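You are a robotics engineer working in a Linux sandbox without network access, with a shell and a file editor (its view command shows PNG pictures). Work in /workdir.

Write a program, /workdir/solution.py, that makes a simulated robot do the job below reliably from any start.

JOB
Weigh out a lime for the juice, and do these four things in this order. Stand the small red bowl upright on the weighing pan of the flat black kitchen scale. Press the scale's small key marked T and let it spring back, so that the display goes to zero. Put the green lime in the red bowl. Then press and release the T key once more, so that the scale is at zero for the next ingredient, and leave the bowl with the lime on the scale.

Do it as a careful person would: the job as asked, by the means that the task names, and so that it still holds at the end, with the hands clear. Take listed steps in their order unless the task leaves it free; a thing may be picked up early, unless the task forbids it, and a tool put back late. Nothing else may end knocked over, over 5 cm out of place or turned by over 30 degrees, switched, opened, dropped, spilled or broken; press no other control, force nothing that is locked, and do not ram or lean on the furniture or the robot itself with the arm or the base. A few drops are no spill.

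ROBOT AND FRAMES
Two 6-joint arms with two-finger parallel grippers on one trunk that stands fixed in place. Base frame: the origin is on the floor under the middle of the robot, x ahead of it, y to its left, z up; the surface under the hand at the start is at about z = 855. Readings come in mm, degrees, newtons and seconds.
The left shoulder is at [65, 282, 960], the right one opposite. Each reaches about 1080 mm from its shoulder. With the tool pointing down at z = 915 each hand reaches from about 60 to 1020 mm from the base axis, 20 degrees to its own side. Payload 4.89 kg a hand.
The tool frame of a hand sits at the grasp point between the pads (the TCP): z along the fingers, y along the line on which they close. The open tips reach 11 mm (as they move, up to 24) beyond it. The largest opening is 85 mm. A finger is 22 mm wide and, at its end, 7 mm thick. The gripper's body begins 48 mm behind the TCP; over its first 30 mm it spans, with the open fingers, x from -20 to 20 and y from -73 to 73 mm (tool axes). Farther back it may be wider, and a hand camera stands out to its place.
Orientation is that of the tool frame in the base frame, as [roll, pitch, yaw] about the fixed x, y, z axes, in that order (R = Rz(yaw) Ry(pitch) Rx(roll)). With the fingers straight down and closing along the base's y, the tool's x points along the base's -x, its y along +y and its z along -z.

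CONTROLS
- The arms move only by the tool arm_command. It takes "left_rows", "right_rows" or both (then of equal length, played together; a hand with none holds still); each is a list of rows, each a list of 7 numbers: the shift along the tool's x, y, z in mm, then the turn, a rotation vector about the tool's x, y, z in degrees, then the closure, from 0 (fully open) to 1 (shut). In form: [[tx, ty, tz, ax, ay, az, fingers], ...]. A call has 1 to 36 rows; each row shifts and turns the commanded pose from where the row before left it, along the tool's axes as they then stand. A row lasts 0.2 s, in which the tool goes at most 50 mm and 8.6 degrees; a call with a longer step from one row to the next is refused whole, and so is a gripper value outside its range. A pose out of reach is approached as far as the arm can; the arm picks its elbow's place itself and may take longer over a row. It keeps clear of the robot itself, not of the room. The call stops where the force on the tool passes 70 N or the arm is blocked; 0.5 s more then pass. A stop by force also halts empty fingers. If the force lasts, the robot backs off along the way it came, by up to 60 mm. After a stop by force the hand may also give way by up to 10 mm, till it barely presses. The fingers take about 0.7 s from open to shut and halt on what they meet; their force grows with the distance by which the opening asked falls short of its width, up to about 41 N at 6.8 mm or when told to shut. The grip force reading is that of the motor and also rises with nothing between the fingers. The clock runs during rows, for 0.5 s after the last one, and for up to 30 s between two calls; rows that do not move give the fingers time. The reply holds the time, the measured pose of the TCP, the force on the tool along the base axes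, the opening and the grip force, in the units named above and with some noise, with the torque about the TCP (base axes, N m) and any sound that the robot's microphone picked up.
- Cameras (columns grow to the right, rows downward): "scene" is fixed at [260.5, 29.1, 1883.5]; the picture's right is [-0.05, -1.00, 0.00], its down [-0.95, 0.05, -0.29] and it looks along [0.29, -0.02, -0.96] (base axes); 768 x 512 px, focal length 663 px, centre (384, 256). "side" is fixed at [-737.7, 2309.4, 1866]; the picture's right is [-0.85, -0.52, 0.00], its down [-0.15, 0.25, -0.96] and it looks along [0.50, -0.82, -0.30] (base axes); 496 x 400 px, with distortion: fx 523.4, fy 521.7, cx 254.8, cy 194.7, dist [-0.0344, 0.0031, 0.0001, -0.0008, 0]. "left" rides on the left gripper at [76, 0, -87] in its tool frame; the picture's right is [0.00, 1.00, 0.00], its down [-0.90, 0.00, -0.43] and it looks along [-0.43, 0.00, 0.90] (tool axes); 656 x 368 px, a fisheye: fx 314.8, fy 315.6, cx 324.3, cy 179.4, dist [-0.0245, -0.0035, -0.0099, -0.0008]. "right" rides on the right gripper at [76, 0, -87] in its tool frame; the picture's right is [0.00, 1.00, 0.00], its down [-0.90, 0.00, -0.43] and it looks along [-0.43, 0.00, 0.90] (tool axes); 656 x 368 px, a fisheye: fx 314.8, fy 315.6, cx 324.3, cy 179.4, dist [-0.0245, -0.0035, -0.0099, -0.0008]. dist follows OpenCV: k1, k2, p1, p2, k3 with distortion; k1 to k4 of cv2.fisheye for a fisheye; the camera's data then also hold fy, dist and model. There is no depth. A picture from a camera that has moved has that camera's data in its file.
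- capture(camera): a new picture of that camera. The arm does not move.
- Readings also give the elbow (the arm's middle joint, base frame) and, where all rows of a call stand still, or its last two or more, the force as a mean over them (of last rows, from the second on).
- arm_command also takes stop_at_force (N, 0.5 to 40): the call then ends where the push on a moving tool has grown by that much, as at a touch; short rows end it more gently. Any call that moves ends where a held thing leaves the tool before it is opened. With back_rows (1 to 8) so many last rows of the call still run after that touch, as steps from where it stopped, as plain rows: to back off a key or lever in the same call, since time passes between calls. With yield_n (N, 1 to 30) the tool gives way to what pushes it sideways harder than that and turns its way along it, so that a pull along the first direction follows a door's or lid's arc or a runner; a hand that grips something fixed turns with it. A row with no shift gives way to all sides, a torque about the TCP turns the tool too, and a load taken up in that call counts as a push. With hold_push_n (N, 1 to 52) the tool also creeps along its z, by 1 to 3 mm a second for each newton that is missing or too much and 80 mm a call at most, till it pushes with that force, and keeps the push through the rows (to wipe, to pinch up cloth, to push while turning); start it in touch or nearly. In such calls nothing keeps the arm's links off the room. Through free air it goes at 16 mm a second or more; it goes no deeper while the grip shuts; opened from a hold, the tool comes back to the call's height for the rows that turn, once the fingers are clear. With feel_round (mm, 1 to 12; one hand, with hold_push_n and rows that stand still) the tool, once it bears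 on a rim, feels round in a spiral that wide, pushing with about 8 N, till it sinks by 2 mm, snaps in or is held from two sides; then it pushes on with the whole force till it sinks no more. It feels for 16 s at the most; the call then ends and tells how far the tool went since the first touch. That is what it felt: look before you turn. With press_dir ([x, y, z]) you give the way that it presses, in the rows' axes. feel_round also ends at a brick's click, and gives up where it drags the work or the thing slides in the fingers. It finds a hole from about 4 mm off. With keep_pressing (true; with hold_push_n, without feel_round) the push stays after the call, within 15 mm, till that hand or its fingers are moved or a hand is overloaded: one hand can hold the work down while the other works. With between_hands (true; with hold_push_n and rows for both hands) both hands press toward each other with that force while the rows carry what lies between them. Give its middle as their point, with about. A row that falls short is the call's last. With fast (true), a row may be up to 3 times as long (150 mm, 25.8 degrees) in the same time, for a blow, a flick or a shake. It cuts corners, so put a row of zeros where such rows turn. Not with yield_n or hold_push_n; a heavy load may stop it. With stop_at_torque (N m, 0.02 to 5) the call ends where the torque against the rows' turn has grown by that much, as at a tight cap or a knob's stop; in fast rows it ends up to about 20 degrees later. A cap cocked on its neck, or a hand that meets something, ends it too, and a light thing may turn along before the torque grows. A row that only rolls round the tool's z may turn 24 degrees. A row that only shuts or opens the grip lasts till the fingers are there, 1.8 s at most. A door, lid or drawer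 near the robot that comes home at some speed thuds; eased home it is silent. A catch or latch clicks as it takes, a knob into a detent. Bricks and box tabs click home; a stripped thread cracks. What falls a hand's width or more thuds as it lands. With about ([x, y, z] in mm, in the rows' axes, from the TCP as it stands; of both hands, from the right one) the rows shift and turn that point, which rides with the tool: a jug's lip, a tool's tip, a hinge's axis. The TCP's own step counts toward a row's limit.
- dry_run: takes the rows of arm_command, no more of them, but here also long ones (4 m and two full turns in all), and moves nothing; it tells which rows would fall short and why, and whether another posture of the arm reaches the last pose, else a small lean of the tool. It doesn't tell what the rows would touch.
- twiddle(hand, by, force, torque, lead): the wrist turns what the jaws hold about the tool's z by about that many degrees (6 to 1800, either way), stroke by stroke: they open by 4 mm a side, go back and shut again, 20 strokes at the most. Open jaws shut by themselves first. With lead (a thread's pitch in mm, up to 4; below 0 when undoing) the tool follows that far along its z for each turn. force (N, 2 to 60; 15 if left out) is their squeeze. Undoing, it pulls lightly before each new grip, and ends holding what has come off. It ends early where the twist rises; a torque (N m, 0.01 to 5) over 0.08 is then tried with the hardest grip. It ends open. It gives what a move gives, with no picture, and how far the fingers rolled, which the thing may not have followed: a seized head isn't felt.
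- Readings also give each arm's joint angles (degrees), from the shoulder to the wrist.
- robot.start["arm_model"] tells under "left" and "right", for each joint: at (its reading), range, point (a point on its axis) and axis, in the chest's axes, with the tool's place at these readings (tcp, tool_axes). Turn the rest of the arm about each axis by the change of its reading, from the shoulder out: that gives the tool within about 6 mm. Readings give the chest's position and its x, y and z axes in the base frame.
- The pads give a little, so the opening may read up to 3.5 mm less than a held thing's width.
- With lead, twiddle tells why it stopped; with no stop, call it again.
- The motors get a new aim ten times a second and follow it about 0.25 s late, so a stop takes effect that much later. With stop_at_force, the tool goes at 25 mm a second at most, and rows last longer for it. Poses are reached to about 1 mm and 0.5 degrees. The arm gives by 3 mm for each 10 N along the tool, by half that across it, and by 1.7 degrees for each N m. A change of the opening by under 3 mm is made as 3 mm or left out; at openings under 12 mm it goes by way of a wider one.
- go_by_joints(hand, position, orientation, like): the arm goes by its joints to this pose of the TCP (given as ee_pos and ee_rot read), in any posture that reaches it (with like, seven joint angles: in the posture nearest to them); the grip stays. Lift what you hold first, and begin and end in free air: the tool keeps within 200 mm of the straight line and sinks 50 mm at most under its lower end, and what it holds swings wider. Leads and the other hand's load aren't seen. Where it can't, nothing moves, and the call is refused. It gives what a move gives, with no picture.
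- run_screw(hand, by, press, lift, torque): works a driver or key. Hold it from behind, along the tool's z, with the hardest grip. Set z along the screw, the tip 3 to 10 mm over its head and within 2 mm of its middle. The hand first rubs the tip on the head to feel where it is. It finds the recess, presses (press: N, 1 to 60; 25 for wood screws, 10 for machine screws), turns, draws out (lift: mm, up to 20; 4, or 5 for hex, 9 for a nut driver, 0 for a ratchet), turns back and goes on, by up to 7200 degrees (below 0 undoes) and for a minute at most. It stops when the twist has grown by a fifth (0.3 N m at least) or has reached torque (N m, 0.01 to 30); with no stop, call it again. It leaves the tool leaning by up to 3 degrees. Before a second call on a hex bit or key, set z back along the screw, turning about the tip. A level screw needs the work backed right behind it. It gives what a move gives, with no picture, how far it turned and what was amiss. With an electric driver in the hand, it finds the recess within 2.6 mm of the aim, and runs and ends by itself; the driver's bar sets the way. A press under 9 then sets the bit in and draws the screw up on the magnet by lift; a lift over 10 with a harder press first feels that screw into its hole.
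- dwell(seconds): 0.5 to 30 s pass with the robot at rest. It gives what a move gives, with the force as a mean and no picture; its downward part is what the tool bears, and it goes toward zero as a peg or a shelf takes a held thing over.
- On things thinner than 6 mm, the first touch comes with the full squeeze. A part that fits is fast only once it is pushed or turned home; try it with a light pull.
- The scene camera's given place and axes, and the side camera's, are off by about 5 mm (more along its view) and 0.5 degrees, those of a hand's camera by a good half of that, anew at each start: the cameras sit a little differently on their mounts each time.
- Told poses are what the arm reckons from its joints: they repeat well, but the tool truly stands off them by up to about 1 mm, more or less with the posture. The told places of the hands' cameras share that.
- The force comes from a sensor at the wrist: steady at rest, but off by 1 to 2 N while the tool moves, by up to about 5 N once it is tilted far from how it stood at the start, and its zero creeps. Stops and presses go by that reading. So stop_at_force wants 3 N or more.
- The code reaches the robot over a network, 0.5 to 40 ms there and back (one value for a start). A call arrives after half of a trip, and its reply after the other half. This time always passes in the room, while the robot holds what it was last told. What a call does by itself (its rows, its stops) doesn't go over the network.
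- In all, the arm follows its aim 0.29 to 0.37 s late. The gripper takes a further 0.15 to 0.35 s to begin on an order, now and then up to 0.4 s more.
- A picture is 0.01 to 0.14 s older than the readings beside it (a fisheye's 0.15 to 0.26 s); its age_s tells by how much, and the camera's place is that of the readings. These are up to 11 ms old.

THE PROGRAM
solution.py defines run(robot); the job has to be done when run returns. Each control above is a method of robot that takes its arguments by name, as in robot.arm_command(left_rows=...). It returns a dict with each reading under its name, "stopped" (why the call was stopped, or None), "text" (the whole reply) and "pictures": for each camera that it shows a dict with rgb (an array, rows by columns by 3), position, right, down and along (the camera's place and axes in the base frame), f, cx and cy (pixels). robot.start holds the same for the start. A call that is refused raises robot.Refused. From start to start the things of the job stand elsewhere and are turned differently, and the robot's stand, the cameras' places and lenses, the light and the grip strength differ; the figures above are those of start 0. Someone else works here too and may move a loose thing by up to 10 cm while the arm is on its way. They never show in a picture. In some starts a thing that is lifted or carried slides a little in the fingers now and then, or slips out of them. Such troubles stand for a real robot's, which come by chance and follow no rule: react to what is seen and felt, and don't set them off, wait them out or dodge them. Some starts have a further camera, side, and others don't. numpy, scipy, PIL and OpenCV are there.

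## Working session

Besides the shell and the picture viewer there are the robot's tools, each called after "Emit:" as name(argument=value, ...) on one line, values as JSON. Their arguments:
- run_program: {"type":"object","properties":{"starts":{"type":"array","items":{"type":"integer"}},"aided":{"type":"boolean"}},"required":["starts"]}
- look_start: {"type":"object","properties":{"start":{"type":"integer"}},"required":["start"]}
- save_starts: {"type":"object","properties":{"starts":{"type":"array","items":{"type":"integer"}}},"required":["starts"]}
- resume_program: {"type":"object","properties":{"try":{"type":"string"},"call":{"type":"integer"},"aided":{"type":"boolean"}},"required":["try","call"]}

Start 0 reads:
t: 0.0
left_ee_pos: [579.9, 304.5, 1164.8]
left_ee_rot: [180.0, 0.1, -180.0]
left_ft_force: [0.0, 0.0, 0.0]
left_torque: [0.0, 0.0, 0.0]
left_grip_width: 85.1
left_gripper_force: 0.1
left_joint angles: [-2.1, 3.2, 0.0, 83.5, 86.8, 90.0, -2.1]
left_elbow: [83.9, 414.1, 1383.8]
right_ee_pos: [513.6, -224.3, 1157.8]
right_ee_rot: [179.9, -0.1, -179.9]
right_ft_force: [0.0, 0.0, 0.0]
right_torque: [0.0, 0.0, 0.0]
right_grip_width: 85.1
right_gripper_force: 0.0
right_joint angles: [7.6, -2.1, 0.0, 89.9, 87.7, 89.9, 7.5]
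right_elbow: [43.0, -415.1, 1385.1]
chest position: [0.0, -0.1, 960.3]
chest axes: [[1.0, -0.0002, 0.0], [0.0002, 1.0, 0.0], [0.0, 0.0, 1.0]]
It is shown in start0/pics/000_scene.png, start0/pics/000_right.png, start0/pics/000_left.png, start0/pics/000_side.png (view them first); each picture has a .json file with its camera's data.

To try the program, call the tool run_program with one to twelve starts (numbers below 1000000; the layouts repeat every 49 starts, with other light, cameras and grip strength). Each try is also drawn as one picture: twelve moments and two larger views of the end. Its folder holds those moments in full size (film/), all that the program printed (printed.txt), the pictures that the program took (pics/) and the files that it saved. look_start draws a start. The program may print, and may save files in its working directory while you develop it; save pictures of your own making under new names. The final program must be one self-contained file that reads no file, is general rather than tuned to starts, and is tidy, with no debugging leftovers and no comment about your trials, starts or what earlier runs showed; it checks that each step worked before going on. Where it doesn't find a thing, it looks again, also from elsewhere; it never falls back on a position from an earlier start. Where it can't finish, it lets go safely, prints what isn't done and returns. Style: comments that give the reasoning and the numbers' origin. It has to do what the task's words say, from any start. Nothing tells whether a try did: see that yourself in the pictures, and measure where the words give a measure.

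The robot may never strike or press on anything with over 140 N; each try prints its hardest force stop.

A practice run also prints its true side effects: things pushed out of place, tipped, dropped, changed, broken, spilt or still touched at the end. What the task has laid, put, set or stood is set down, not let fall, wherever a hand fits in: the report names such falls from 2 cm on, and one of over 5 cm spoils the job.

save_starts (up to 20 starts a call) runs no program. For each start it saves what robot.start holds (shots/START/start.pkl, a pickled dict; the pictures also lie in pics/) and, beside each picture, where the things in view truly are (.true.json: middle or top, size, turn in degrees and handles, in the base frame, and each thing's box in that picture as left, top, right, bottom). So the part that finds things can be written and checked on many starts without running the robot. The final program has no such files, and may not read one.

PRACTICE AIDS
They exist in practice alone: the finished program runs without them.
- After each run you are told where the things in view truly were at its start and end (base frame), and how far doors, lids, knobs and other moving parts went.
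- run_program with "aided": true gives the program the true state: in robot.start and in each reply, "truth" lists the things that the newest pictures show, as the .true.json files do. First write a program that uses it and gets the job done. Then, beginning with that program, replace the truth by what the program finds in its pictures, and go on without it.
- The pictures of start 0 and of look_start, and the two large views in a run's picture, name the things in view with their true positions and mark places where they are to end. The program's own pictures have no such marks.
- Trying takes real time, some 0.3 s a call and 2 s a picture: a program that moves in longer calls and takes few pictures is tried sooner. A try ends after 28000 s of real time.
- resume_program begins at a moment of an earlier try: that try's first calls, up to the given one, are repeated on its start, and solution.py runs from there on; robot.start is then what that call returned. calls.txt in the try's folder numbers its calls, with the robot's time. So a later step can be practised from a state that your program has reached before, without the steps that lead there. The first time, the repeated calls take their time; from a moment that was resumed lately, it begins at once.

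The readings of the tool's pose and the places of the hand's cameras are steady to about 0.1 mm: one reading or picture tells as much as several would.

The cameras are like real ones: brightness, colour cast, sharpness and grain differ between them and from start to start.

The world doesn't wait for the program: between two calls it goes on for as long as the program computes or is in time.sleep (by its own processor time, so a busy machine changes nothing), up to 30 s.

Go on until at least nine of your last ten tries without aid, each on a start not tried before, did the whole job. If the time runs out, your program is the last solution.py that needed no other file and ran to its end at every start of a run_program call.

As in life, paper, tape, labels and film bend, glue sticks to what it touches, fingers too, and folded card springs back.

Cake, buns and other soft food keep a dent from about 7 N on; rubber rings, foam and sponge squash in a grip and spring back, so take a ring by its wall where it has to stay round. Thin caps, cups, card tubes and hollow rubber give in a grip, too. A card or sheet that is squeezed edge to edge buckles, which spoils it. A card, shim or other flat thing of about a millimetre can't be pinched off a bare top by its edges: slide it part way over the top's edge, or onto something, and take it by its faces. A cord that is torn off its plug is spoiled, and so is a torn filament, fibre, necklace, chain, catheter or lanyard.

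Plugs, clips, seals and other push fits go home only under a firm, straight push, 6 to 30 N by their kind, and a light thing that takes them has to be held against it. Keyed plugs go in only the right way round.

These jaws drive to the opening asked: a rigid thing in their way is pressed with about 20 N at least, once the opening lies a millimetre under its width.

```bash
cd /workdir; ls -laR . | head -50; for f in start0/pics/*.json; do echo $f; cat $f; echo; done; nproc; free -g; python3 -c "import cv2, numpy, scipy, sys; print(sys.version, cv2.__version__, numpy.__version__, scipy.__version__)"; pip list 2>/dev/null
```

```text
.:
total 16
drwxr-xr-x  4 agent agent 4096 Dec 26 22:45 .
drwxr-xr-x 22 root  root  4096 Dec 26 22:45 ..
drwxr-xr-x  2 agent agent 4096 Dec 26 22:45 pics
drwxr-xr-x  3 agent agent 4096 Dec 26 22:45 start0

./pics:
total 8
drwxr-xr-x 2 agent agent 4096 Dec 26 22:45 .
drwxr-xr-x 4 agent agent 4096 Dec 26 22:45 ..

./start0:
total 12
drwxr-xr-x 3 agent agent 4096 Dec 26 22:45 .
drwxr-xr-x 4 agent agent 4096 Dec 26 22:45 ..
drwxr-xr-x 2 agent agent 4096 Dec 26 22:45 pics

./start0/pics:
total 1448
drwxr-xr-x 2 agent agent   4096 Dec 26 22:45 .
drwxr-xr-x 3 agent agent   4096 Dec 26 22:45 ..
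-rw-r--r-- 1 agent agent    271 Jan  1  1970 000_left.json
-rw-r--r-- 1 agent agent 291091 Jan  1  1970 000_left.png
-rw-r--r-- 1 agent agent    272 Jan  1  1970 000_right.json
-rw-r--r-- 1 agent agent 328623 Jan  1  1970 000_right.png
-rw-r--r-- 1 agent agent    195 Jan  1  1970 000_scene.json
-rw-r--r-- 1 agent agent 492827 Jan  1  1970 000_scene.png
-rw-r--r-- 1 agent agent    277 Jan  1  1970 000_side.json
-rw-r--r-- 1 agent agent 332907 Jan  1  1970 000_side.png
start0/pics/000_left.json
{"position": [503.3, 303.7, 1251.6], "right": [-0.0008, 1.0, -0.0002], "down": [0.902, 0.0009, 0.4318], "along": [0.4318, 0.0002, -0.902], "f": 314.8, "cx": 324.3, "cy": 179.4, "fy": 315.6, "dist": [-0.0245, -0.0035, -0.0099, -0.0008], "model": "fisheye", "age_s": 0.185}
start0/pics/000_right.json
{"position": [437.3, -224.8, 1245.4], "right": [-0.0023, 1.0, 0.0012], "down": [0.9031, 0.0015, 0.4294], "along": [0.4294, 0.002, -0.9031], "f": 314.8, "cx": 324.3, "cy": 179.4, "fy": 315.6, "dist": [-0.0245, -0.0035, -0.0099, -0.0008], "model": "fisheye", "age_s": 0.201}
start0/pics/000_scene.json
{"position": [260.5, 29.1, 1883.5], "right": [-0.0544, -0.9985, 0.0], "down": [-0.9548, 0.052, -0.2926], "along": [0.2922, -0.0159, -0.9562], "f": 662.7, "cx": 384.0, "cy": 256.0, "age_s": 0.044}
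start0/pics/000_side.json
{"position": [-737.7, 2309.4, 1866.0], "right": [-0.8541, -0.5201, 0.0], "down": [-0.154, 0.2529, -0.9551], "along": [0.4968, -0.8158, -0.2961], "f": 523.4, "cx": 254.8, "cy": 194.7, "fy": 521.7, "dist": [-0.0344, 0.0031, 0.0001, -0.0008, 0], "model": "radial", "age_s": 0.041}
2
               total        used        free      shared  buff/cache   available
Mem:               3           0           3           0           0           3
Swap:              0           0           0
3.13.15 (main, Aug  5 2026, 12:25:43) [GCC 15.3.0] 4.12.0 2.3.5 1.16.1
```

View /workdir/start0/pics/000_scene.png

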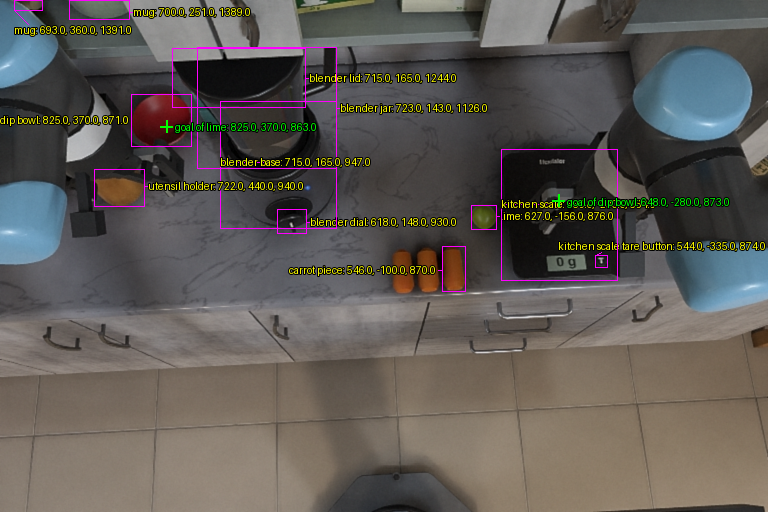

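View /workdir/start0/pics/000_right.png

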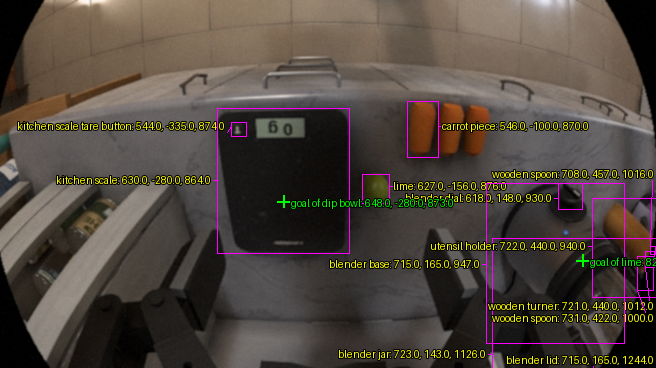

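View /workdir/start0/pics/000_left.png

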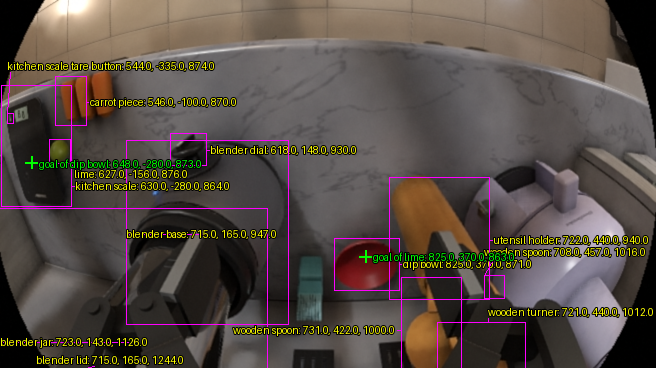

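View /workdir/start0/pics/000_side.png

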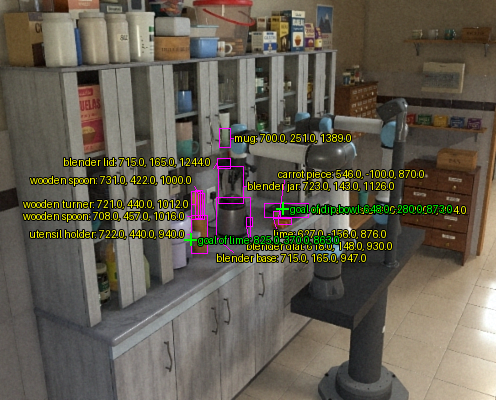

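Emit:
save_starts(starts=[0,1,2,3,4,5,6,7,8,9,10,11,12,13,14,15,16,17,18,19])

```text
shots/0: start.pkl, pics/000_scene.true.json, pics/000_right.true.json, pics/000_left.true.json, pics/000_side.true.json
shots/1: start.pkl, pics/000_scene.true.json, pics/000_right.true.json, pics/000_left.true.json, pics/000_side.true.json
shots/2: start.pkl, pics/000_scene.true.json, pics/000_right.true.json, pics/000_left.true.json, pics/000_side.true.json
shots/3: start.pkl, pics/000_scene.true.json, pics/000_right.true.json, pics/000_left.true.json, pics/000_side.true.json
shots/4: start.pkl, pics/000_scene.true.json, pics/000_right.true.json, pics/000_left.true.json, pics/000_side.true.json
shots/5: start.pkl, pics/000_scene.true.json, pics/000_right.true.json, pics/000_left.true.json, pics/000_side.true.json
shots/6: start.pkl, pics/000_scene.true.json, pics/000_right.true.json, pics/000_left.true.json
shots/7: start.pkl, pics/000_scene.true.json, pics/000_right.true.json, pics/000_left.true.json
shots/8: start.pkl, pics/000_scene.true.json, pics/000_right.true.json, pics/000_left.true.json
shots/9: start.pkl, pics/000_scene.true.json, pics/000_right.true.json, pics/000_left.true.json, pics/000_side.true.json
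shots/10: start.pkl, pics/000_scene.true.json, pics/000_right.true.json, pics/000_left.true.json, pics/000_side.true.json
shots/11: start.pkl, pics/000_scene.true.json, pics/000_right.true.json, pics/000_left.true.json, pics/000_side.true.json
shots/12: start.pkl, pics/000_scene.true.json, pics/000_right.true.json, pics/000_left.true.json, pics/000_side.true.json
shots/13: start.pkl, pics/000_scene.true.json, pics/000_right.true.json, pics/000_left.true.json, pics/000_side.true.json
shots/14: start.pkl, pics/000_scene.true.json, pics/000_right.true.json, pics/000_left.true.json, pics/000_side.true.json
shots/15: start.pkl, pics/000_scene.true.json, pics/000_right.true.json, pics/000_left.true.json, pics/000_side.true.json
shots/16: start.pkl, pics/000_scene.true.json, pics/000_right.true.json, pics/000_left.true.json, pics/000_side.true.json
shots/17: start.pkl, pics/000_scene.true.json, pics/000_right.true.json, pics/000_left.true.json, pics/000_side.true.json
shots/18: start.pkl, pics/000_scene.true.json, pics/000_right.true.json, pics/000_left.true.json, pics/000_side.true.json
shots/19: start.pkl, pics/000_scene.true.json, pics/000_right.true.json, pics/000_left.true.json, pics/000_side.true.json
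```

```bash
cd /workdir; ls -R shots/0; cat shots/0/pics/000_scene.true.json; echo; python3 -c "
import pickle
s=pickle.load(open('shots/0/start.pkl','rb'))
for k,v in s.items():
    if k=='pictures':
        for c,p in v.items(): print(c,{a:(b.shape if hasattr(b,'shape') else b) for a,b in p.items()})
    else: print(k,repr(v))
"
```

```text
shots/0:
pics
start.pkl

shots/0/pics:
000_left.json
000_left.png
000_left.true.json
000_right.json
000_right.png
000_right.true.json
000_scene.json
000_scene.png
000_scene.true.json
000_side.json
000_side.png
000_side.true.json
{"time_s": 0.0, "things": [{"name": "dip bowl", "centre": [825.0, 370.0, 871.0], "size": [100.0, 95.0, 31.0], "yaw": -90.0, "tilt": 0, "foot_top_z": [855.0, 886.0], "box": [131, 94, 191, 146]}, {"name": "kitchen scale pan", "top": [648.0, -280.0, 873.0], "size": [146.0, 140.0], "yaw": -90.0}, {"name": "kitchen scale tare button", "centre": [544.0, -335.0, 874.0], "handles": [[544.0, -335.0, 876.0]], "moves": "slides", "axis": [0.0, 0.0, -1.0], "now": -0.0, "shut_open": [0.0, 2.0], "box": [595, 255, 607, 267]}, {"name": "lime", "centre": [627.0, -156.0, 876.0], "size": [39.0, 39.0, 42.0], "yaw": 177.0, "tilt": 0, "foot_top_z": [855.0, 897.0], "box": [471, 205, 496, 229]}, {"name": "blender lid", "centre": [715.0, 165.0, 1244.0], "size": [150.0, 150.0, 32.0], "yaw": -70.0, "tilt": 0, "foot_top_z": [1228.0, 1260.0], "box": [172, 48, 305, 107]}, {"name": "blender jar", "centre": [723.0, 143.0, 1126.0], "size": [191.0, 144.0, 205.0], "yaw": -70.0, "tilt": 0, "foot_top_z": [1023.0, 1228.0], "handles": [[750.0, 68.0, 1150.0]], "box": [197, 47, 336, 168]}, {"name": "wooden turner", "centre": [721.0, 440.0, 1012.0], "size": [60.0, 290.0, 7.0], "yaw": -90.0, "tilt": 90, "foot_top_z": [867.0, 1157.0]}, {"name": "wooden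 spoon", "centre": [731.0, 422.0, 1000.0], "size": [52.0, 268.0, 7.0], "yaw": -85.0, "tilt": 89, "foot_top_z": [864.0, 1137.0]}, {"name": "wooden spoon", "centre": [708.0, 457.0, 1016.0], "size": [52.0, 298.0, 7.0], "yaw": -90.0, "tilt": 90, "foot_top_z": [864.0, 1167.0]}, {"name": "mug", "centre": [700.0, 251.0, 1389.0], "size": [111.0, 79.0, 85.0], "yaw": -125.0, "tilt": 0, "foot_top_z": [1346.0, 1431.0], "box": [69, 0, 129, 19]}, {"name": "mug", "centre": [693.0, 360.0, 1391.0], "size": [115.0, 83.0, 90.0], "yaw": -115.0, "tilt": 0, "foot_top_z": [1346.0, 1436.0], "box": [14, 0, 42, 10]}, {"name": "blender dial", "centre": [618.0, 148.0, 930.0], "handles": [[616.0, 147.0, 930.0]], "moves": "turns", "axis": [0.98, 0.17, 0.0], "pivot": [631.0, 150.0, 930.0], "now": 0.0, "shut_open": [0.0, 90.0], "box": [277, 209, 306, 233]}, {"name": "blender base", "centre": [715.0, 165.0, 947.0], "size": [172.0, 172.0, 184.0], "yaw": -80.0, "tilt": 0, "foot_top_z": [855.0, 1039.0], "box": [220, 101, 336, 228]}, {"name": "utensil holder", "centre": [722.0, 440.0, 940.0], "size": [74.0, 74.0, 170.0], "yaw": -90.0, "tilt": 0, "foot_top_z": [855.0, 1025.0], "box": [94, 169, 144, 206]}, {"name": "carrot piece", "centre": [546.0, -100.0, 870.0], "size": [32.0, 32.0, 68.0], "yaw": -90.0, "tilt": 88, "foot_top_z": [853.0, 888.0], "box": [442, 246, 465, 291]}, {"name": "kitchen scale", "centre": [630.0, -280.0, 864.0], "size": [170.0, 220.0, 18.0], "yaw": -90.0, "tilt": 0, "foot_top_z": [855.0, 873.0], "box": [501, 149, 617, 280]}]}
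stopped None
text 't: 0.0\nleft_ee_pos: [579.9, 304.5, 1164.8]\nleft_ee_rot: [180.0, 0.1, -180.0]\nleft_ft_force: [0.0, 0.0, 0.0]\nleft_torque: [0.0, 0.0, 0.0]\nleft_grip_width: 85.1\nleft_gripper_force: 0.1\nleft_joint angles: [-2.1, 3.2, 0.0, 83.5, 86.8, 90.0, -2.1]\nleft_elbow: [83.9, 414.1, 1383.8]\nright_ee_pos: [513.6, -224.3, 1157.8]\nright_ee_rot: [179.9, -0.1, -179.9]\nright_ft_force: [0.0, 0.0, 0.0]\nright_torque: [0.0, 0.0, 0.0]\nright_grip_width: 85.1\nright_gripper_force: 0.0\nright_joint angles: [7.6, -2.1, 0.0, 89.9, 87.7, 89.9, 7.5]\nright_elbow: [43.0, -415.1, 1385.1]\nchest position: [0.0, -0.1, 960.3]\nchest axes: [[1.0, -0.0002, 0.0], [0.0002, 1.0, 0.0], [0.0, 0.0, 1.0]]'
t 0.0
left_ee_pos [579.9, 304.5, 1164.8]
left_ee_rot [180.0, 0.1, -180.0]
left_ft_force [0.0, 0.0, 0.0]
left_torque [0.0, 0.0, 0.0]
left_grip_width 85.1
left_gripper_force 0.1
left_joint angles [-2.1, 3.2, 0.0, 83.5, 86.8, 90.0, -2.1]
left_elbow [83.9, 414.1, 1383.8]
right_ee_pos [513.6, -224.3, 1157.8]
right_ee_rot [179.9, -0.1, -179.9]
right_ft_force [0.0, 0.0, 0.0]
right_torque [0.0, 0.0, 0.0]
right_grip_width 85.1
right_gripper_force 0.0
right_joint angles [7.6, -2.1, 0.0, 89.9, 87.7, 89.9, 7.5]
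right_elbow [43.0, -415.1, 1385.1]
chest position [0.0, -0.1, 960.3]
chest axes [[1.0, -0.0002, 0.0], [0.0002, 1.0, 0.0], [0.0, 0.0, 1.0]]
scene {'position': (3,), 'right': (3,), 'down': (3,), 'along': (3,), 'f': 662.7, 'cx': 384.0, 'cy': 256.0, 'age_s': 0.044, 'rgb': (512, 768, 3)}
right {'position': (3,), 'right': (3,), 'down': (3,), 'along': (3,), 'f': 314.8, 'cx': 324.3, 'cy': 179.4, 'fy': 315.6, 'dist': (4,), 'model': 'fisheye', 'age_s': 0.201, 'rgb': (368, 656, 3)}
left {'position': (3,), 'right': (3,), 'down': (3,), 'along': (3,), 'f': 314.8, 'cx': 324.3, 'cy': 179.4, 'fy': 315.6, 'dist': (4,), 'model': 'fisheye', 'age_s': 0.185, 'rgb': (368, 656, 3)}
side {'position': (3,), 'right': (3,), 'down': (3,), 'along': (3,), 'f': 523.4, 'cx': 254.8, 'cy': 194.7, 'fy': 521.7, 'dist': (5,), 'model': 'radial', 'age_s': 0.041, 'rgb': (400, 496, 3)}
arm_model {'left': {'at': [-2.08, 3.21, 0.0, 83.48, 86.76, 89.96, -2.07], 'range': [[-170.0, 170.0], [-95.0, 112.0], [0.0, 0.0], [2.0, 164.0], [-66.0, 273.0], [-170.0, 170.0], [-175.0, 175.0]], 'point': [[60.0, 420.0, 0.0], [65.0, 282.1, 0.0], [65.0, 282.1, 0.0], [84.1, 413.9, 424.3], [475.2, 428.0, 446.9], [479.8, 301.1, 446.9], [579.8, 304.7, 347.0]], 'axis': [[0.0, 0.0, -1.0], [-0.0362, 0.9993, 0.0], [0.0, 0.0, 0.0], [-0.0362, 0.9993, 0.0], [0.0362, -0.9993, 0.0], [0.9993, 0.0362, 0.0011], [-0.0012, 0.0007, 1.0]], 'slides': [False, False, False, False, False, False, False], 'tcp': [580.0, 304.6, 205.0], 'tool_axes': [[-1.0, -0.0001, -0.0012], [-0.0001, 1.0, -0.0007], [0.0012, -0.0007, -1.0]]}, 'right': {'at': [7.58, -2.13, 0.0, 89.9, 87.7, 89.93, 7.48], 'range': [[-170.0, 170.0], [-95.0, 112.0], [0.0, 0.0], [2.0, 164.0], [-66.0, 273.0], [-170.0, 170.0], [-175.0, 175.0]], 'point': [[60.0, -420.0, 0.0], [41.8, -283.2, 0.0], [41.8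, -283.2, 0.0], [43.4, -415.1, 424.7], [431.7, -363.5, 439.9], [415.0, -237.6, 439.9], [514.0, -224.3, 339.8]], 'axis': [[0.0, 0.0, 1.0], [-0.1318, 0.9913, 0.0], [0.0, 0.0, 0.0], [-0.1318, 0.9913, 0.0], [0.1318, -0.9913, 0.0], [-0.9913, -0.1318, 0.0013], [-0.0015, 0.001, -1.0]], 'slides': [False, False, False, False, False, False, False], 'tcp': [513.8, -224.2, 197.7], 'tool_axes': [[-1.0, -0.0016, 0.0015], [-0.0016, 1.0, 0.001], [-0.0015, 0.001, -1.0]]}}
```

Emit:
save_starts(starts=[20,21,22,23,24,25,26,27,28,29,30,31,32,33,34,35,36,37,38,39])

```text
shots/20: start.pkl, pics/000_scene.true.json, pics/000_right.true.json, pics/000_left.true.json, pics/000_side.true.json
shots/21: start.pkl, pics/000_scene.true.json, pics/000_right.true.json, pics/000_left.true.json, pics/000_side.true.json
shots/22: start.pkl, pics/000_scene.true.json, pics/000_right.true.json, pics/000_left.true.json
shots/23: start.pkl, pics/000_scene.true.json, pics/000_right.true.json, pics/000_left.true.json, pics/000_side.true.json
shots/24: start.pkl, pics/000_scene.true.json, pics/000_right.true.json, pics/000_left.true.json, pics/000_side.true.json
shots/25: start.pkl, pics/000_scene.true.json, pics/000_right.true.json, pics/000_left.true.json
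shots/26: start.pkl, pics/000_scene.true.json, pics/000_right.true.json, pics/000_left.true.json, pics/000_side.true.json
shots/27: start.pkl, pics/000_scene.true.json, pics/000_right.true.json, pics/000_left.true.json, pics/000_side.true.json
shots/28: start.pkl, pics/000_scene.true.json, pics/000_right.true.json, pics/000_left.true.json, pics/000_side.true.json
shots/29: start.pkl, pics/000_scene.true.json, pics/000_right.true.json, pics/000_left.true.json, pics/000_side.true.json
shots/30: start.pkl, pics/000_scene.true.json, pics/000_right.true.json, pics/000_left.true.json, pics/000_side.true.json
shots/31: start.pkl, pics/000_scene.true.json, pics/000_right.true.json, pics/000_left.true.json
shots/32: start.pkl, pics/000_scene.true.json, pics/000_right.true.json, pics/000_left.true.json, pics/000_side.true.json
shots/33: start.pkl, pics/000_scene.true.json, pics/000_right.true.json, pics/000_left.true.json
shots/34: start.pkl, pics/000_scene.true.json, pics/000_right.true.json, pics/000_left.true.json, pics/000_side.true.json
shots/35: start.pkl, pics/000_scene.true.json, pics/000_right.true.json, pics/000_left.true.json
shots/36: start.pkl, pics/000_scene.true.json, pics/000_right.true.json, pics/000_left.true.json, pics/000_side.true.json
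shots/37: start.pkl, pics/000_scene.true.json, pics/000_right.true.json, pics/000_left.true.json, pics/000_side.true.json
shots/38: start.pkl, pics/000_scene.true.json, pics/000_right.true.json, pics/000_left.true.json, pics/000_side.true.json
shots/39: start.pkl, pics/000_scene.true.json, pics/000_right.true.json, pics/000_left.true.json
```

```bash
cd /workdir; cat > summ.py <<'E'
import pickle,json,glob,sys,os
for i in sorted(int(x) for x in os.listdir('shots')):
    s=pickle.load(open(f'shots/{i}/start.pkl','rb'))
    T={}
    names=set()
    for f in glob.glob(f'shots/{i}/pics/*.true.json'):
        for t in json.load(open(f))['things']:
            T.setdefault(t['name'],t); names.add(t['name'])
    def g(n):
        t=T.get(n)
        if not t: return None
        return (t.get('centre') or t.get('top')), t.get('size'), t.get('yaw')
    print(i,'bowl',g('dip bowl'),'\n   scale',g('kitchen scale'),'pan',g('kitchen scale pan'),'T',g('kitchen scale tare button')[0] if g('kitchen scale tare button') else None,'\n   lime',g('lime'), 'L',s['left_ee_pos'],'R',s['right_ee_pos'], s['chest position'])
    print('   ',sorted(names-{'dip bowl','kitchen scale','kitchen scale pan','kitchen scale tare button','lime'}))
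E
python3 summ.py
```

```text
0 bowl ([825.0, 370.0, 871.0], [100.0, 95.0, 31.0], -90.0) 
   scale ([630.0, -280.0, 864.0], [170.0, 220.0, 18.0], -90.0) pan ([648.0, -280.0, 873.0], [146.0, 140.0], -90.0) T [544.0, -335.0, 874.0] 
   lime ([627.0, -156.0, 876.0], [39.0, 39.0, 42.0], 177.0) L [579.9, 304.5, 1164.8] R [513.6, -224.3, 1157.8] [0.0, -0.1, 960.3]
    ['blender base', 'blender dial', 'blender jar', 'blender lid', 'carrot piece', 'mug', 'utensil holder', 'wooden spoon', 'wooden turner']
1 bowl ([875.0, 370.0, 871.0], [100.0, 95.0, 31.0], -90.0) 
   scale ([680.0, -280.0, 864.0], [170.0, 220.0, 18.0], -90.0) pan ([698.0, -280.0, 873.0], [146.0, 140.0], -90.0) T [594.0, -335.0, 874.0] 
   lime ([708.0, -142.0, 876.0], [39.0, 39.0, 42.0], -30.0) L [522.7, 202.0, 1157.2] R [594.2, -304.8, 1086.3] [0.0, 0.1, 959.9]
    ['blender base', 'blender dial', 'blender jar', 'blender lid', 'carrot piece', 'chilli jar', 'evaporated milk tin', 'jam jar', 'mug', 'turmeric jar']
2 bowl ([925.0, 420.0, 871.0], [100.0, 95.0, 31.0], -90.0) 
   scale ([730.0, -230.0, 864.0], [170.0, 220.0, 18.0], -90.0) pan ([748.0, -230.0, 873.0], [146.0, 140.0], -90.0) T [644.0, -285.0, 874.0] 
   lime ([776.0, -2.0, 876.0], [39.0, 39.0, 42.0], 61.0) L [482.7, 284.2, 1174.0] R [519.8, -210.4, 1157.2] [0.1, -0.1, 960.0]
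    ['blender dial', 'blender jar', 'blender lid', 'carrot piece', 'chilli jar', 'cumin jar', 'jam jar', 'mug', 'turmeric jar']
3 bowl ([840.0, 406.0, 871.0], [100.0, 95.0, 31.0], -97.0) 
   scale ([630.0, -280.0, 864.0], [170.0, 220.0, 18.0], -90.0) pan ([648.0, -280.0, 873.0], [146.0, 140.0], -90.0) T [544.0, -335.0, 874.0] 
   lime ([656.0, 22.0, 876.0], [39.0, 39.0, 42.0], -38.0) L [517.6, 214.5, 1142.4] R [541.6, -144.2, 1133.6] [-0.0, 0.0, 960.2]
    ['anise tea box', 'blender base', 'blender dial', 'blender jar', 'blender lid', 'carrot piece', 'cumin jar', 'mug', 'wooden turner']
4 bowl ([963.0, 328.0, 871.0], [100.0, 95.0, 31.0], -162.0) 
   scale None pan ([748.0, -330.0, 873.0], [146.0, 140.0], -90.0) T [644.0, -385.0, 874.0] 
   lime ([732.0, -117.0, 876.0], [39.0, 39.0, 42.0], 89.0) L [653.0, 305.4, 1110.0] R [558.5, -228.2, 1161.4] [-0.0, 0.0, 959.9]
    ['blender base', 'blender dial', 'blender jar', 'blender lid', 'carrot piece', 'juicer dial', 'mug', 'utensil holder', 'wooden spoon', 'wooden turner']
5 bowl ([905.0, 338.0, 871.0], [100.0, 95.0, 31.0], 131.0) 
   scale ([680.0, -330.0, 864.0], [170.0, 220.0, 18.0], -90.0) pan ([698.0, -330.0, 873.0], [146.0, 140.0], -90.0) T [594.0, -385.0, 874.0] 
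   lime ([711.0, -33.0, 876.0], [39.0, 39.0, 42.0], 178.0) L [550.4, 230.2, 1161.1] R [615.2, -317.7, 1121.8] [0.0, 0.1, 960.1]
    ['blender base', 'blender dial', 'blender jar', 'blender lid', 'carrot piece', 'mug', 'wooden spoon', 'wooden turner']
6 bowl ([916.0, 388.0, 871.0], [100.0, 95.0, 31.0], 96.0) 
   scale None pan ([698.0, -280.0, 873.0], [146.0, 140.0], -90.0) T [594.0, -335.0, 874.0] 
   lime ([687.0, -114.0, 876.0], [39.0, 39.0, 42.0], -101.0) L [612.1, 209.1, 1126.0] R [518.8, -212.2, 1175.6] [-0.1, -0.0, 959.9]
    ['blender base', 'blender dial', 'blender jar', 'blender lid', 'carrot piece', 'cumin jar', 'mug', 'wooden spoon', 'wooden turner']
7 bowl ([925.0, 320.0, 871.0], [100.0, 95.0, 31.0], -90.0) 
   scale ([730.0, -330.0, 864.0], [170.0, 220.0, 18.0], -90.0) pan ([748.0, -330.0, 873.0], [146.0, 140.0], -90.0) T [644.0, -385.0, 874.0] 
   lime ([735.0, -152.0, 876.0], [39.0, 39.0, 42.0], 86.0) L [605.9, 286.4, 1082.8] R [578.0, -243.4, 1117.6] [-0.1, -0.1, 960.0]
    ['blender base', 'blender dial', 'blender jar', 'carrot piece', 'juicer dial', 'utensil holder', 'wooden spoon', 'wooden turner']
8 bowl ([903.0, 369.0, 871.0], [100.0, 95.0, 31.0], 177.0) 
   scale ([680.0, -280.0, 864.0], [170.0, 220.0, 18.0], -90.0) pan ([698.0, -280.0, 873.0], [146.0, 140.0], -90.0) T [594.0, -335.0, 874.0] 
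   lime ([686.0, -141.0, 876.0], [39.0, 39.0, 42.0], -142.0) L [572.3, 241.4, 1091.8] R [511.1, -230.2, 1128.1] [-0.1, 0.2, 960.1]
    ['blender base', 'blender dial', 'blender jar', 'blender lid', 'carrot piece', 'utensil holder', 'wooden spoon', 'wooden turner']
9 bowl ([911.0, 351.0, 871.0], [100.0, 95.0, 31.0], -24.0) 
   scale ([680.0, -330.0, 864.0], [170.0, 220.0, 18.0], -90.0) pan ([698.0, -330.0, 873.0], [146.0, 140.0], -90.0) T [594.0, -385.0, 874.0] 
   lime ([723.0, -161.0, 876.0], [39.0, 39.0, 42.0], 163.0) L [523.3, 200.7, 1133.1] R [504.2, -244.6, 1126.3] [-0.1, -0.0, 959.9]
    ['blender base', 'blender dial', 'blender jar', 'blender lid', 'carrot piece', 'mug', 'wooden spoon', 'wooden turner']
10 bowl ([955.0, 394.0, 871.0], [100.0, 95.0, 31.0], 20.0) 
   scale ([730.0, -280.0, 864.0], [170.0, 220.0, 18.0], -90.0) pan ([748.0, -280.0, 873.0], [146.0, 140.0], -90.0) T [644.0, -335.0, 874.0] 
   lime ([765.0, -137.0, 876.0], [39.0, 39.0, 42.0], -140.0) L [631.0, 343.7, 1108.4] R [670.8, -302.5, 1089.9] [0.1, 0.2, 960.1]
    ['blender base', 'blender dial', 'blender jar', 'blender lid', 'carrot piece', 'juicer dial', 'mug', 'utensil holder', 'wooden spoon', 'wooden turner']
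11 bowl ([983.0, 380.0, 871.0], [100.0, 95.0, 31.0], 157.0) 
   scale ([730.0, -280.0, 864.0], [170.0, 220.0, 18.0], -90.0) pan ([748.0, -280.0, 873.0], [146.0, 140.0], -90.0) T [644.0, -335.0, 874.0] 
   lime ([780.0, -60.0, 876.0], [39.0, 39.0, 42.0], 8.0) L [411.3, 619.7, 1080.9] R [521.6, -205.0, 1103.4] [0.1, -0.0, 960.1]
    ['anise tea box', 'blender dial', 'carrot piece', 'chilli jar', 'cumin jar', 'jam jar', 'juicer dial', 'juicer pusher', 'wooden spoon']
12 bowl ([890.0, 384.0, 871.0], [100.0, 95.0, 31.0], -163.0) 
   scale ([680.0, -280.0, 864.0], [170.0, 220.0, 18.0], -90.0) pan ([698.0, -280.0, 873.0], [146.0, 140.0], -90.0) T [594.0, -335.0, 874.0] 
   lime ([724.0, -68.0, 876.0], [39.0, 39.0, 42.0], 100.0) L [631.4, 350.6, 1142.2] R [569.5, -195.1, 1122.0] [-0.2, 0.0, 960.2]
    ['blender dial', 'blender jar', 'blender lid', 'carrot piece', 'mug', 'utensil holder', 'wooden spoon', 'wooden turner']
13 bowl ([935.0, 362.0, 871.0], [100.0, 95.0, 31.0], 12.0) 
   scale ([680.0, -330.0, 864.0], [170.0, 220.0, 18.0], -90.0) pan ([698.0, -330.0, 873.0], [146.0, 140.0], -90.0) T [594.0, -385.0, 874.0] 
   lime ([667.0, -147.0, 876.0], [39.0, 39.0, 42.0], 89.0) L [410.1, 600.8, 1100.2] R [522.4, -202.7, 1094.7] [-0.0, -0.1, 960.0]
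    ['anise tea box', 'blender dial', 'blender jar', 'carrot piece', 'chilli jar', 'cumin jar', 'juicer dial', 'turmeric jar', 'wooden spoon']
14 bowl ([887.0, 394.0, 871.0], [100.0, 95.0, 31.0], -91.0) 
   scale None pan ([698.0, -280.0, 873.0], [146.0, 140.0], -90.0) T [594.0, -335.0, 874.0] 
   lime ([700.0, -24.0, 876.0], [39.0, 39.0, 42.0], -74.0) L [639.4, 362.8, 1090.8] R [514.2, -222.7, 1161.8] [0.1, -0.0, 960.0]
    ['blender base', 'blender dial', 'blender jar', 'blender lid', 'juicer dial', 'juicer pusher', 'mug', 'pastry brush', 'utensil holder', 'wooden spoon', 'wooden turner']
15 bowl ([883.0, 400.0, 871.0], [100.0, 95.0, 31.0], 101.0) 
   scale ([680.0, -280.0, 864.0], [170.0, 220.0, 18.0], -90.0) pan ([698.0, -280.0, 873.0], [146.0, 140.0], -90.0) T [594.0, -335.0, 874.0] 
   lime ([731.0, -77.0, 876.0], [39.0, 39.0, 42.0], -168.0) L [380.5, 624.7, 1104.8] R [509.1, -234.2, 1162.4] [0.0, -0.1, 960.1]
    ['anise tea box', 'carrot piece', 'chilli jar', 'cumin jar', 'jam jar', 'oregano jar', 'turmeric jar']
16 bowl ([875.0, 370.0, 871.0], [100.0, 95.0, 31.0], -90.0) 
   scale ([680.0, -280.0, 864.0], [170.0, 220.0, 18.0], -90.0) pan ([698.0, -280.0, 873.0], [146.0, 140.0], -90.0) T [594.0, -335.0, 874.0] 
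   lime ([695.0, -101.0, 876.0], [39.0, 39.0, 42.0], 164.0) L [607.3, 258.6, 1095.3] R [534.6, -168.5, 1127.0] [-0.1, -0.0, 960.0]
    ['blender base', 'blender dial', 'blender jar', 'blender lid', 'carrot piece', 'utensil holder', 'wooden spoon', 'wooden turner']
17 bowl ([911.0, 333.0, 871.0], [100.0, 95.0, 31.0], 110.0) 
   scale ([680.0, -330.0, 864.0], [170.0, 220.0, 18.0], -90.0) pan ([698.0, -330.0, 873.0], [146.0, 140.0], -90.0) T [594.0, -385.0, 874.0] 
   lime ([718.0, -172.0, 876.0], [39.0, 39.0, 42.0], 44.0) L [398.6, 596.1, 1091.1] R [613.3, -354.6, 1126.2] [0.1, -0.1, 960.0]
    ['anise tea box', 'carrot piece', 'cumin jar', 'evaporated milk tin', 'jam cabinet door', 'juicer pusher', 'oregano jar', 'turmeric jar']
18 bowl ([957.0, 448.0, 871.0], [100.0, 95.0, 31.0], 54.0) 
   scale ([730.0, -230.0, 864.0], [170.0, 220.0, 18.0], -90.0) pan ([748.0, -230.0, 873.0], [146.0, 140.0], -90.0) T [644.0, -285.0, 874.0] 
   lime ([741.0, 69.0, 876.0], [39.0, 39.0, 42.0], 163.0) L [387.3, 650.0, 1102.6] R [615.5, -235.5, 1078.6] [0.0, -0.1, 959.9]
    ['anise tea box', 'caramel jar', 'carrot piece', 'chilli jar', 'cumin jar', 'jam cabinet door', 'oregano jar', 'turmeric jar']
19 bowl ([928.0, 384.0, 871.0], [100.0, 95.0, 31.0], -1.0) 
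   scale ([680.0, -280.0, 864.0], [170.0, 220.0, 18.0], -90.0) pan ([698.0, -280.0, 873.0], [146.0, 140.0], -90.0) T [594.0, -335.0, 874.0] 
   lime ([711.0, -9.0, 876.0], [39.0, 39.0, 42.0], -9.0) L [527.3, 284.5, 1144.8] R [566.1, -201.8, 1077.9] [-0.2, 0.0, 960.1]
    ['blender dial', 'blender jar', 'blender lid', 'carrot piece', 'mug', 'wooden spoon', 'wooden turner']
20 bowl ([875.0, 370.0, 871.0], [100.0, 95.0, 31.0], -90.0) 
   scale None pan ([698.0, -280.0, 873.0], [146.0, 140.0], -90.0) T [594.0, -335.0, 874.0] 
   lime ([724.0, 23.0, 876.0], [39.0, 39.0, 42.0], 88.0) L [559.4, 291.9, 1109.6] R [513.7, -223.7, 1158.9] [-0.1, -0.0, 959.9]
    ['blender base', 'blender dial', 'blender jar', 'blender lid', 'carrot piece', 'chilli jar', 'cumin jar', 'mug', 'utensil holder', 'wooden spoon', 'wooden turner']
21 bowl ([982.0, 442.0, 871.0], [100.0, 95.0, 31.0], 33.0) 
   scale None pan ([748.0, -230.0, 873.0], [146.0, 140.0], -90.0) T [644.0, -285.0, 874.0] 
   lime ([771.0, 65.0, 876.0], [39.0, 39.0, 42.0], -45.0) L [669.0, 380.3, 1078.9] R [533.7, -172.5, 1170.8] [-0.0, 0.1, 960.0]
    ['blender base', 'blender dial', 'blender jar', 'blender lid', 'juicer dial', 'mug', 'pastry brush', 'utensil holder', 'wooden spoon', 'wooden turner']
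22 bowl ([825.0, 370.0, 871.0], [100.0, 95.0, 31.0], -90.0) 
   scale ([630.0, -280.0, 864.0], [170.0, 220.0, 18.0], -90.0) pan ([648.0, -280.0, 873.0], [146.0, 140.0], -90.0) T [544.0, -335.0, 874.0] 
   lime ([677.0, -112.0, 876.0], [39.0, 39.0, 42.0], -159.0) L [532.1, 176.4, 1129.3] R [529.2, -184.0, 1146.4] [-0.1, 0.1, 959.9]
    ['blender base', 'blender dial', 'blender jar', 'blender lid', 'carrot piece', 'mug', 'wooden spoon', 'wooden turner']
23 bowl ([926.0, 340.0, 871.0], [100.0, 95.0, 31.0], 72.0) 
   scale ([680.0, -330.0, 864.0], [170.0, 220.0, 18.0], -90.0) pan ([698.0, -330.0, 873.0], [146.0, 140.0], -90.0) T [594.0, -385.0, 874.0] 
   lime ([701.0, -176.0, 876.0], [39.0, 39.0, 42.0], 75.0) L [414.4, 594.0, 1131.3] R [603.8, -348.4, 1139.8] [0.0, -0.1, 960.0]
    ['anise tea box', 'carrot piece', 'chilli jar', 'cumin jar', 'jam cabinet door', 'oregano jar', 'turmeric jar']
24 bowl ([355.0, 922.0, 871.0], [100.0, 95.0, 31.0], -65.0) 
   scale None pan ([692.0, 296.0, 873.0], [146.0, 140.0], -45.0) T [657.0, 183.0, 874.0] 
   lime ([532.0, 417.0, 876.0], [39.0, 39.0, 42.0], 139.0) L [315.4, 463.1, 1155.4] R [380.3, 74.3, 1178.6] [-0.2, 0.1, 960.1]
    ['anise tea box', 'blender base', 'blender dial', 'blender jar', 'blender lid', 'carrot piece', 'herb tea box', 'mug', 'tea cup']
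25 bowl ([875.0, 320.0, 871.0], [100.0, 95.0, 31.0], -90.0) 
   scale ([680.0, -330.0, 864.0], [170.0, 220.0, 18.0], -90.0) pan ([698.0, -330.0, 873.0], [146.0, 140.0], -90.0) T [594.0, -385.0, 874.0] 
   lime ([671.0, -136.0, 876.0], [39.0, 39.0, 42.0], -3.0) L [513.9, 224.0, 1164.3] R [587.2, -285.0, 1111.0] [-0.1, -0.0, 960.0]
    ['anise tea box', 'blender dial', 'blender jar', 'blender lid', 'carrot piece', 'mug', 'wooden spoon', 'wooden turner']
26 bowl ([915.0, 382.0, 871.0], [100.0, 95.0, 31.0], -109.0) 
   scale None pan ([698.0, -280.0, 873.0], [146.0, 140.0], -90.0) T [594.0, -335.0, 874.0] 
   lime ([703.0, 5.0, 876.0], [39.0, 39.0, 42.0], 145.0) L [494.1, 265.1, 1179.6] R [533.0, -173.6, 1178.3] [-0.2, -0.2, 960.2]
    ['anise tea box', 'blender dial', 'blender jar', 'blender lid', 'carrot piece', 'chilli jar', 'mug', 'wooden spoon', 'wooden turner']
27 bowl ([928.0, 437.0, 871.0], [100.0, 95.0, 31.0], 59.0) 
   scale ([680.0, -230.0, 864.0], [170.0, 220.0, 18.0], -90.0) pan ([698.0, -230.0, 873.0], [146.0, 140.0], -90.0) T [594.0, -285.0, 874.0] 
   lime ([703.0, 46.0, 876.0], [39.0, 39.0, 42.0], 14.0) L [508.7, 235.6, 1164.4] R [527.3, -189.5, 1081.1] [-0.3, -0.0, 960.0]
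    ['blender base', 'blender dial', 'blender jar', 'blender lid', 'carrot piece', 'chilli jar', 'herb tea box', 'mug']
28 bowl ([906.0, 393.0, 871.0], [100.0, 95.0, 31.0], 46.0) 
   scale ([680.0, -280.0, 864.0], [170.0, 220.0, 18.0], -90.0) pan ([698.0, -280.0, 873.0], [146.0, 140.0], -90.0) T [594.0, -335.0, 874.0] 
   lime ([690.0, -136.0, 876.0], [39.0, 39.0, 42.0], -113.0) L [388.1, 618.0, 1111.5] R [527.9, -187.9, 1096.6] [-0.1, -0.2, 960.0]
    ['anise tea box', 'blender dial', 'carrot piece', 'chilli jar', 'cumin jar', 'juicer pusher', 'oregano jar', 'wooden spoon']
29 bowl ([875.0, 320.0, 871.0], [100.0, 95.0, 31.0], -90.0) 
   scale ([680.0, -330.0, 864.0], [170.0, 220.0, 18.0], -90.0) pan ([698.0, -330.0, 873.0], [146.0, 140.0], -90.0) T [594.0, -385.0, 874.0] 
   lime ([673.0, -199.0, 876.0], [39.0, 39.0, 42.0], 25.0) L [416.2, 587.2, 1077.8] R [555.4, -222.4, 1137.4] [-0.1, -0.1, 959.9]
    ['anise tea box', 'carrot piece', 'chilli jar', 'cumin jar', 'juicer dial', 'turmeric jar']
30 bowl ([875.0, 370.0, 871.0], [100.0, 95.0, 31.0], -90.0) 
   scale ([680.0, -280.0, 864.0], [170.0, 220.0, 18.0], -90.0) pan ([698.0, -280.0, 873.0], [146.0, 140.0], -90.0) T [594.0, -335.0, 874.0] 
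   lime ([710.0, 1.0, 876.0], [39.0, 39.0, 42.0], 20.0) L [381.1, 626.2, 1085.0] R [512.8, -226.7, 1152.9] [-0.1, 0.2, 959.9]
    ['anise tea box', 'carrot piece', 'chilli jar', 'cumin jar', 'jam cabinet door', 'oregano jar', 'turmeric jar', 'wooden spoon']
31 bowl ([866.0, 393.0, 871.0], [100.0, 95.0, 31.0], 16.0) 
   scale ([630.0, -280.0, 864.0], [170.0, 220.0, 18.0], -90.0) pan ([648.0, -280.0, 873.0], [146.0, 140.0], -90.0) T [544.0, -335.0, 874.0] 
   lime ([639.0, -101.0, 876.0], [39.0, 39.0, 42.0], 107.0) L [528.8, 186.4, 1162.3] R [506.7, -238.5, 1112.3] [-0.1, 0.0, 960.0]
    ['blender base', 'blender dial', 'blender jar', 'blender lid', 'carrot piece', 'mug', 'wooden spoon', 'wooden turner']
32 bowl ([890.0, 454.0, 871.0], [100.0, 95.0, 31.0], -29.0) 
   scale ([680.0, -230.0, 864.0], [170.0, 220.0, 18.0], -90.0) pan ([698.0, -230.0, 873.0], [146.0, 140.0], -90.0) T [594.0, -285.0, 874.0] 
   lime ([678.0, -60.0, 876.0], [39.0, 39.0, 42.0], -145.0) L [385.6, 642.8, 1156.5] R [529.7, -182.4, 1106.7] [0.0, 0.0, 960.0]
    ['anise tea box', 'carrot piece', 'chilli jar', 'cumin jar', 'evaporated milk tin', 'jam jar', 'turmeric jar']
33 bowl ([875.0, 370.0, 871.0], [100.0, 95.0, 31.0], -90.0) 
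   scale ([680.0, -280.0, 864.0], [170.0, 220.0, 18.0], -90.0) pan ([698.0, -280.0, 873.0], [146.0, 140.0], -90.0) T [594.0, -335.0, 874.0] 
   lime ([721.0, 23.0, 876.0], [39.0, 39.0, 42.0], -106.0) L [541.5, 320.3, 1104.5] R [529.2, -184.4, 1136.4] [-0.0, 0.0, 960.1]
    ['blender base', 'blender dial', 'blender jar', 'blender lid', 'carrot piece', 'utensil holder', 'wooden spoon', 'wooden turner']
34 bowl ([867.0, 386.0, 871.0], [100.0, 95.0, 31.0], -117.0) 
   scale ([630.0, -280.0, 864.0], [170.0, 220.0, 18.0], -90.0) pan ([648.0, -280.0, 873.0], [146.0, 140.0], -90.0) T [544.0, -335.0, 874.0] 
   lime ([661.0, -22.0, 876.0], [39.0, 39.0, 42.0], -96.0) L [401.0, 625.8, 1142.4] R [527.0, -190.5, 1095.6] [-0.0, 0.0, 959.9]
    ['anise tea box', 'carrot piece', 'cumin jar', 'juicer pusher', 'plate cabinet door', 'sweets packet', 'wooden spoon', 'wooden turner']
35 bowl ([875.0, 370.0, 871.0], [100.0, 95.0, 31.0], -90.0) 
   scale ([680.0, -280.0, 864.0], [170.0, 220.0, 18.0], -90.0) pan ([698.0, -280.0, 873.0], [146.0, 140.0], -90.0) T [594.0, -335.0, 874.0] 
   lime ([720.0, -95.0, 876.0], [39.0, 39.0, 42.0], -47.0) L [523.2, 200.8, 1162.3] R [524.8, -196.2, 1167.2] [-0.0, -0.1, 960.1]
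    ['blender base', 'blender dial', 'blender jar', 'blender lid', 'carrot piece', 'utensil holder', 'wooden spoon', 'wooden turner']
36 bowl ([930.0, 451.0, 871.0], [100.0, 95.0, 31.0], 91.0) 
   scale ([680.0, -230.0, 864.0], [170.0, 220.0, 18.0], -90.0) pan ([698.0, -230.0, 873.0], [146.0, 140.0], -90.0) T [594.0, -285.0, 874.0] 
   lime ([703.0, -43.0, 876.0], [39.0, 39.0, 42.0], 12.0) L [380.6, 643.0, 1172.1] R [543.2, -137.0, 1113.9] [0.0, 0.1, 959.8]
    ['anise tea box', 'blender dial', 'blender jar', 'carrot piece', 'chilli jar', 'cumin jar', 'oregano jar']
37 bowl ([957.0, 443.0, 871.0], [100.0, 95.0, 31.0], 95.0) 
   scale ([730.0, -230.0, 864.0], [170.0, 220.0, 18.0], -90.0) pan ([748.0, -230.0, 873.0], [146.0, 140.0], -90.0) T [644.0, -285.0, 874.0] 
   lime ([756.0, -44.0, 876.0], [39.0, 39.0, 42.0], 31.0) L [592.1, 308.2, 1141.0] R [539.8, -150.6, 1107.2] [-0.1, 0.1, 960.0]
    ['blender base', 'blender dial', 'blender jar', 'blender lid', 'carrot piece', 'mug', 'wooden spoon', 'wooden turner']
38 bowl ([937.0, 356.0, 871.0], [100.0, 95.0, 31.0], -1.0) 
   scale ([680.0, -330.0, 864.0], [170.0, 220.0, 18.0], -90.0) pan ([698.0, -330.0, 873.0], [146.0, 140.0], -90.0) T [594.0, -385.0, 874.0] 
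   lime ([691.0, -151.0, 876.0], [39.0, 39.0, 42.0], -20.0) L [391.1, 603.1, 1079.2] R [544.4, -236.9, 1155.2] [0.2, 0.0, 960.1]
    ['anise tea box', 'carrot piece', 'chilli jar', 'cumin jar', 'juicer dial', 'juicer pusher', 'oregano jar', 'turmeric jar']
39 bowl ([880.0, -357.0, 871.0], [100.0, 95.0, 31.0], -135.0) 
   scale ([283.0, -679.0, 864.0], [170.0, 220.0, 18.0], -135.0) pan ([296.0, -691.0, 873.0], [146.0, 140.0], -135.0) T [183.0, -657.0, 874.0] 
   lime ([516.0, -510.0, 876.0], [39.0, 39.0, 42.0], -42.0) L [473.5, -29.3, 1164.5] R [312.6, -464.6, 1164.6] [-0.1, 0.1, 960.0]
    ['anise tea box', 'blender base', 'blender dial', 'blender jar', 'blender lid', 'carrot piece', 'herb tea box', 'skimmer', 'tea cabinet door']
```

Emit:
save_starts(starts=[40,41,42,43,44,45,46,47,48,49,50,73,88])

```text
shots/40: start.pkl, pics/000_scene.true.json, pics/000_right.true.json, pics/000_left.true.json, pics/000_side.true.json
shots/41: start.pkl, pics/000_scene.true.json, pics/000_right.true.json, pics/000_left.true.json
shots/42: start.pkl, pics/000_scene.true.json, pics/000_right.true.json, pics/000_left.true.json, pics/000_side.true.json
shots/43: start.pkl, pics/000_scene.true.json, pics/000_right.true.json, pics/000_left.true.json
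shots/44: start.pkl, pics/000_scene.true.json, pics/000_right.true.json, pics/000_left.true.json
shots/45: start.pkl, pics/000_scene.true.json, pics/000_right.true.json, pics/000_left.true.json
shots/46: start.pkl, pics/000_scene.true.json, pics/000_right.true.json, pics/000_left.true.json, pics/000_side.true.json
shots/47: start.pkl, pics/000_scene.true.json, pics/000_right.true.json, pics/000_left.true.json, pics/000_side.true.json
shots/48: start.pkl, pics/000_scene.true.json, pics/000_right.true.json, pics/000_left.true.json, pics/000_side.true.json
shots/49: start.pkl, pics/000_scene.true.json, pics/000_right.true.json, pics/000_left.true.json, pics/000_side.true.json
shots/50: start.pkl, pics/000_scene.true.json, pics/000_right.true.json, pics/000_left.true.json
shots/73: start.pkl, pics/000_scene.true.json, pics/000_right.true.json, pics/000_left.true.json, pics/000_side.true.json
shots/88: start.pkl, pics/000_scene.true.json, pics/000_right.true.json, pics/000_left.true.json
```

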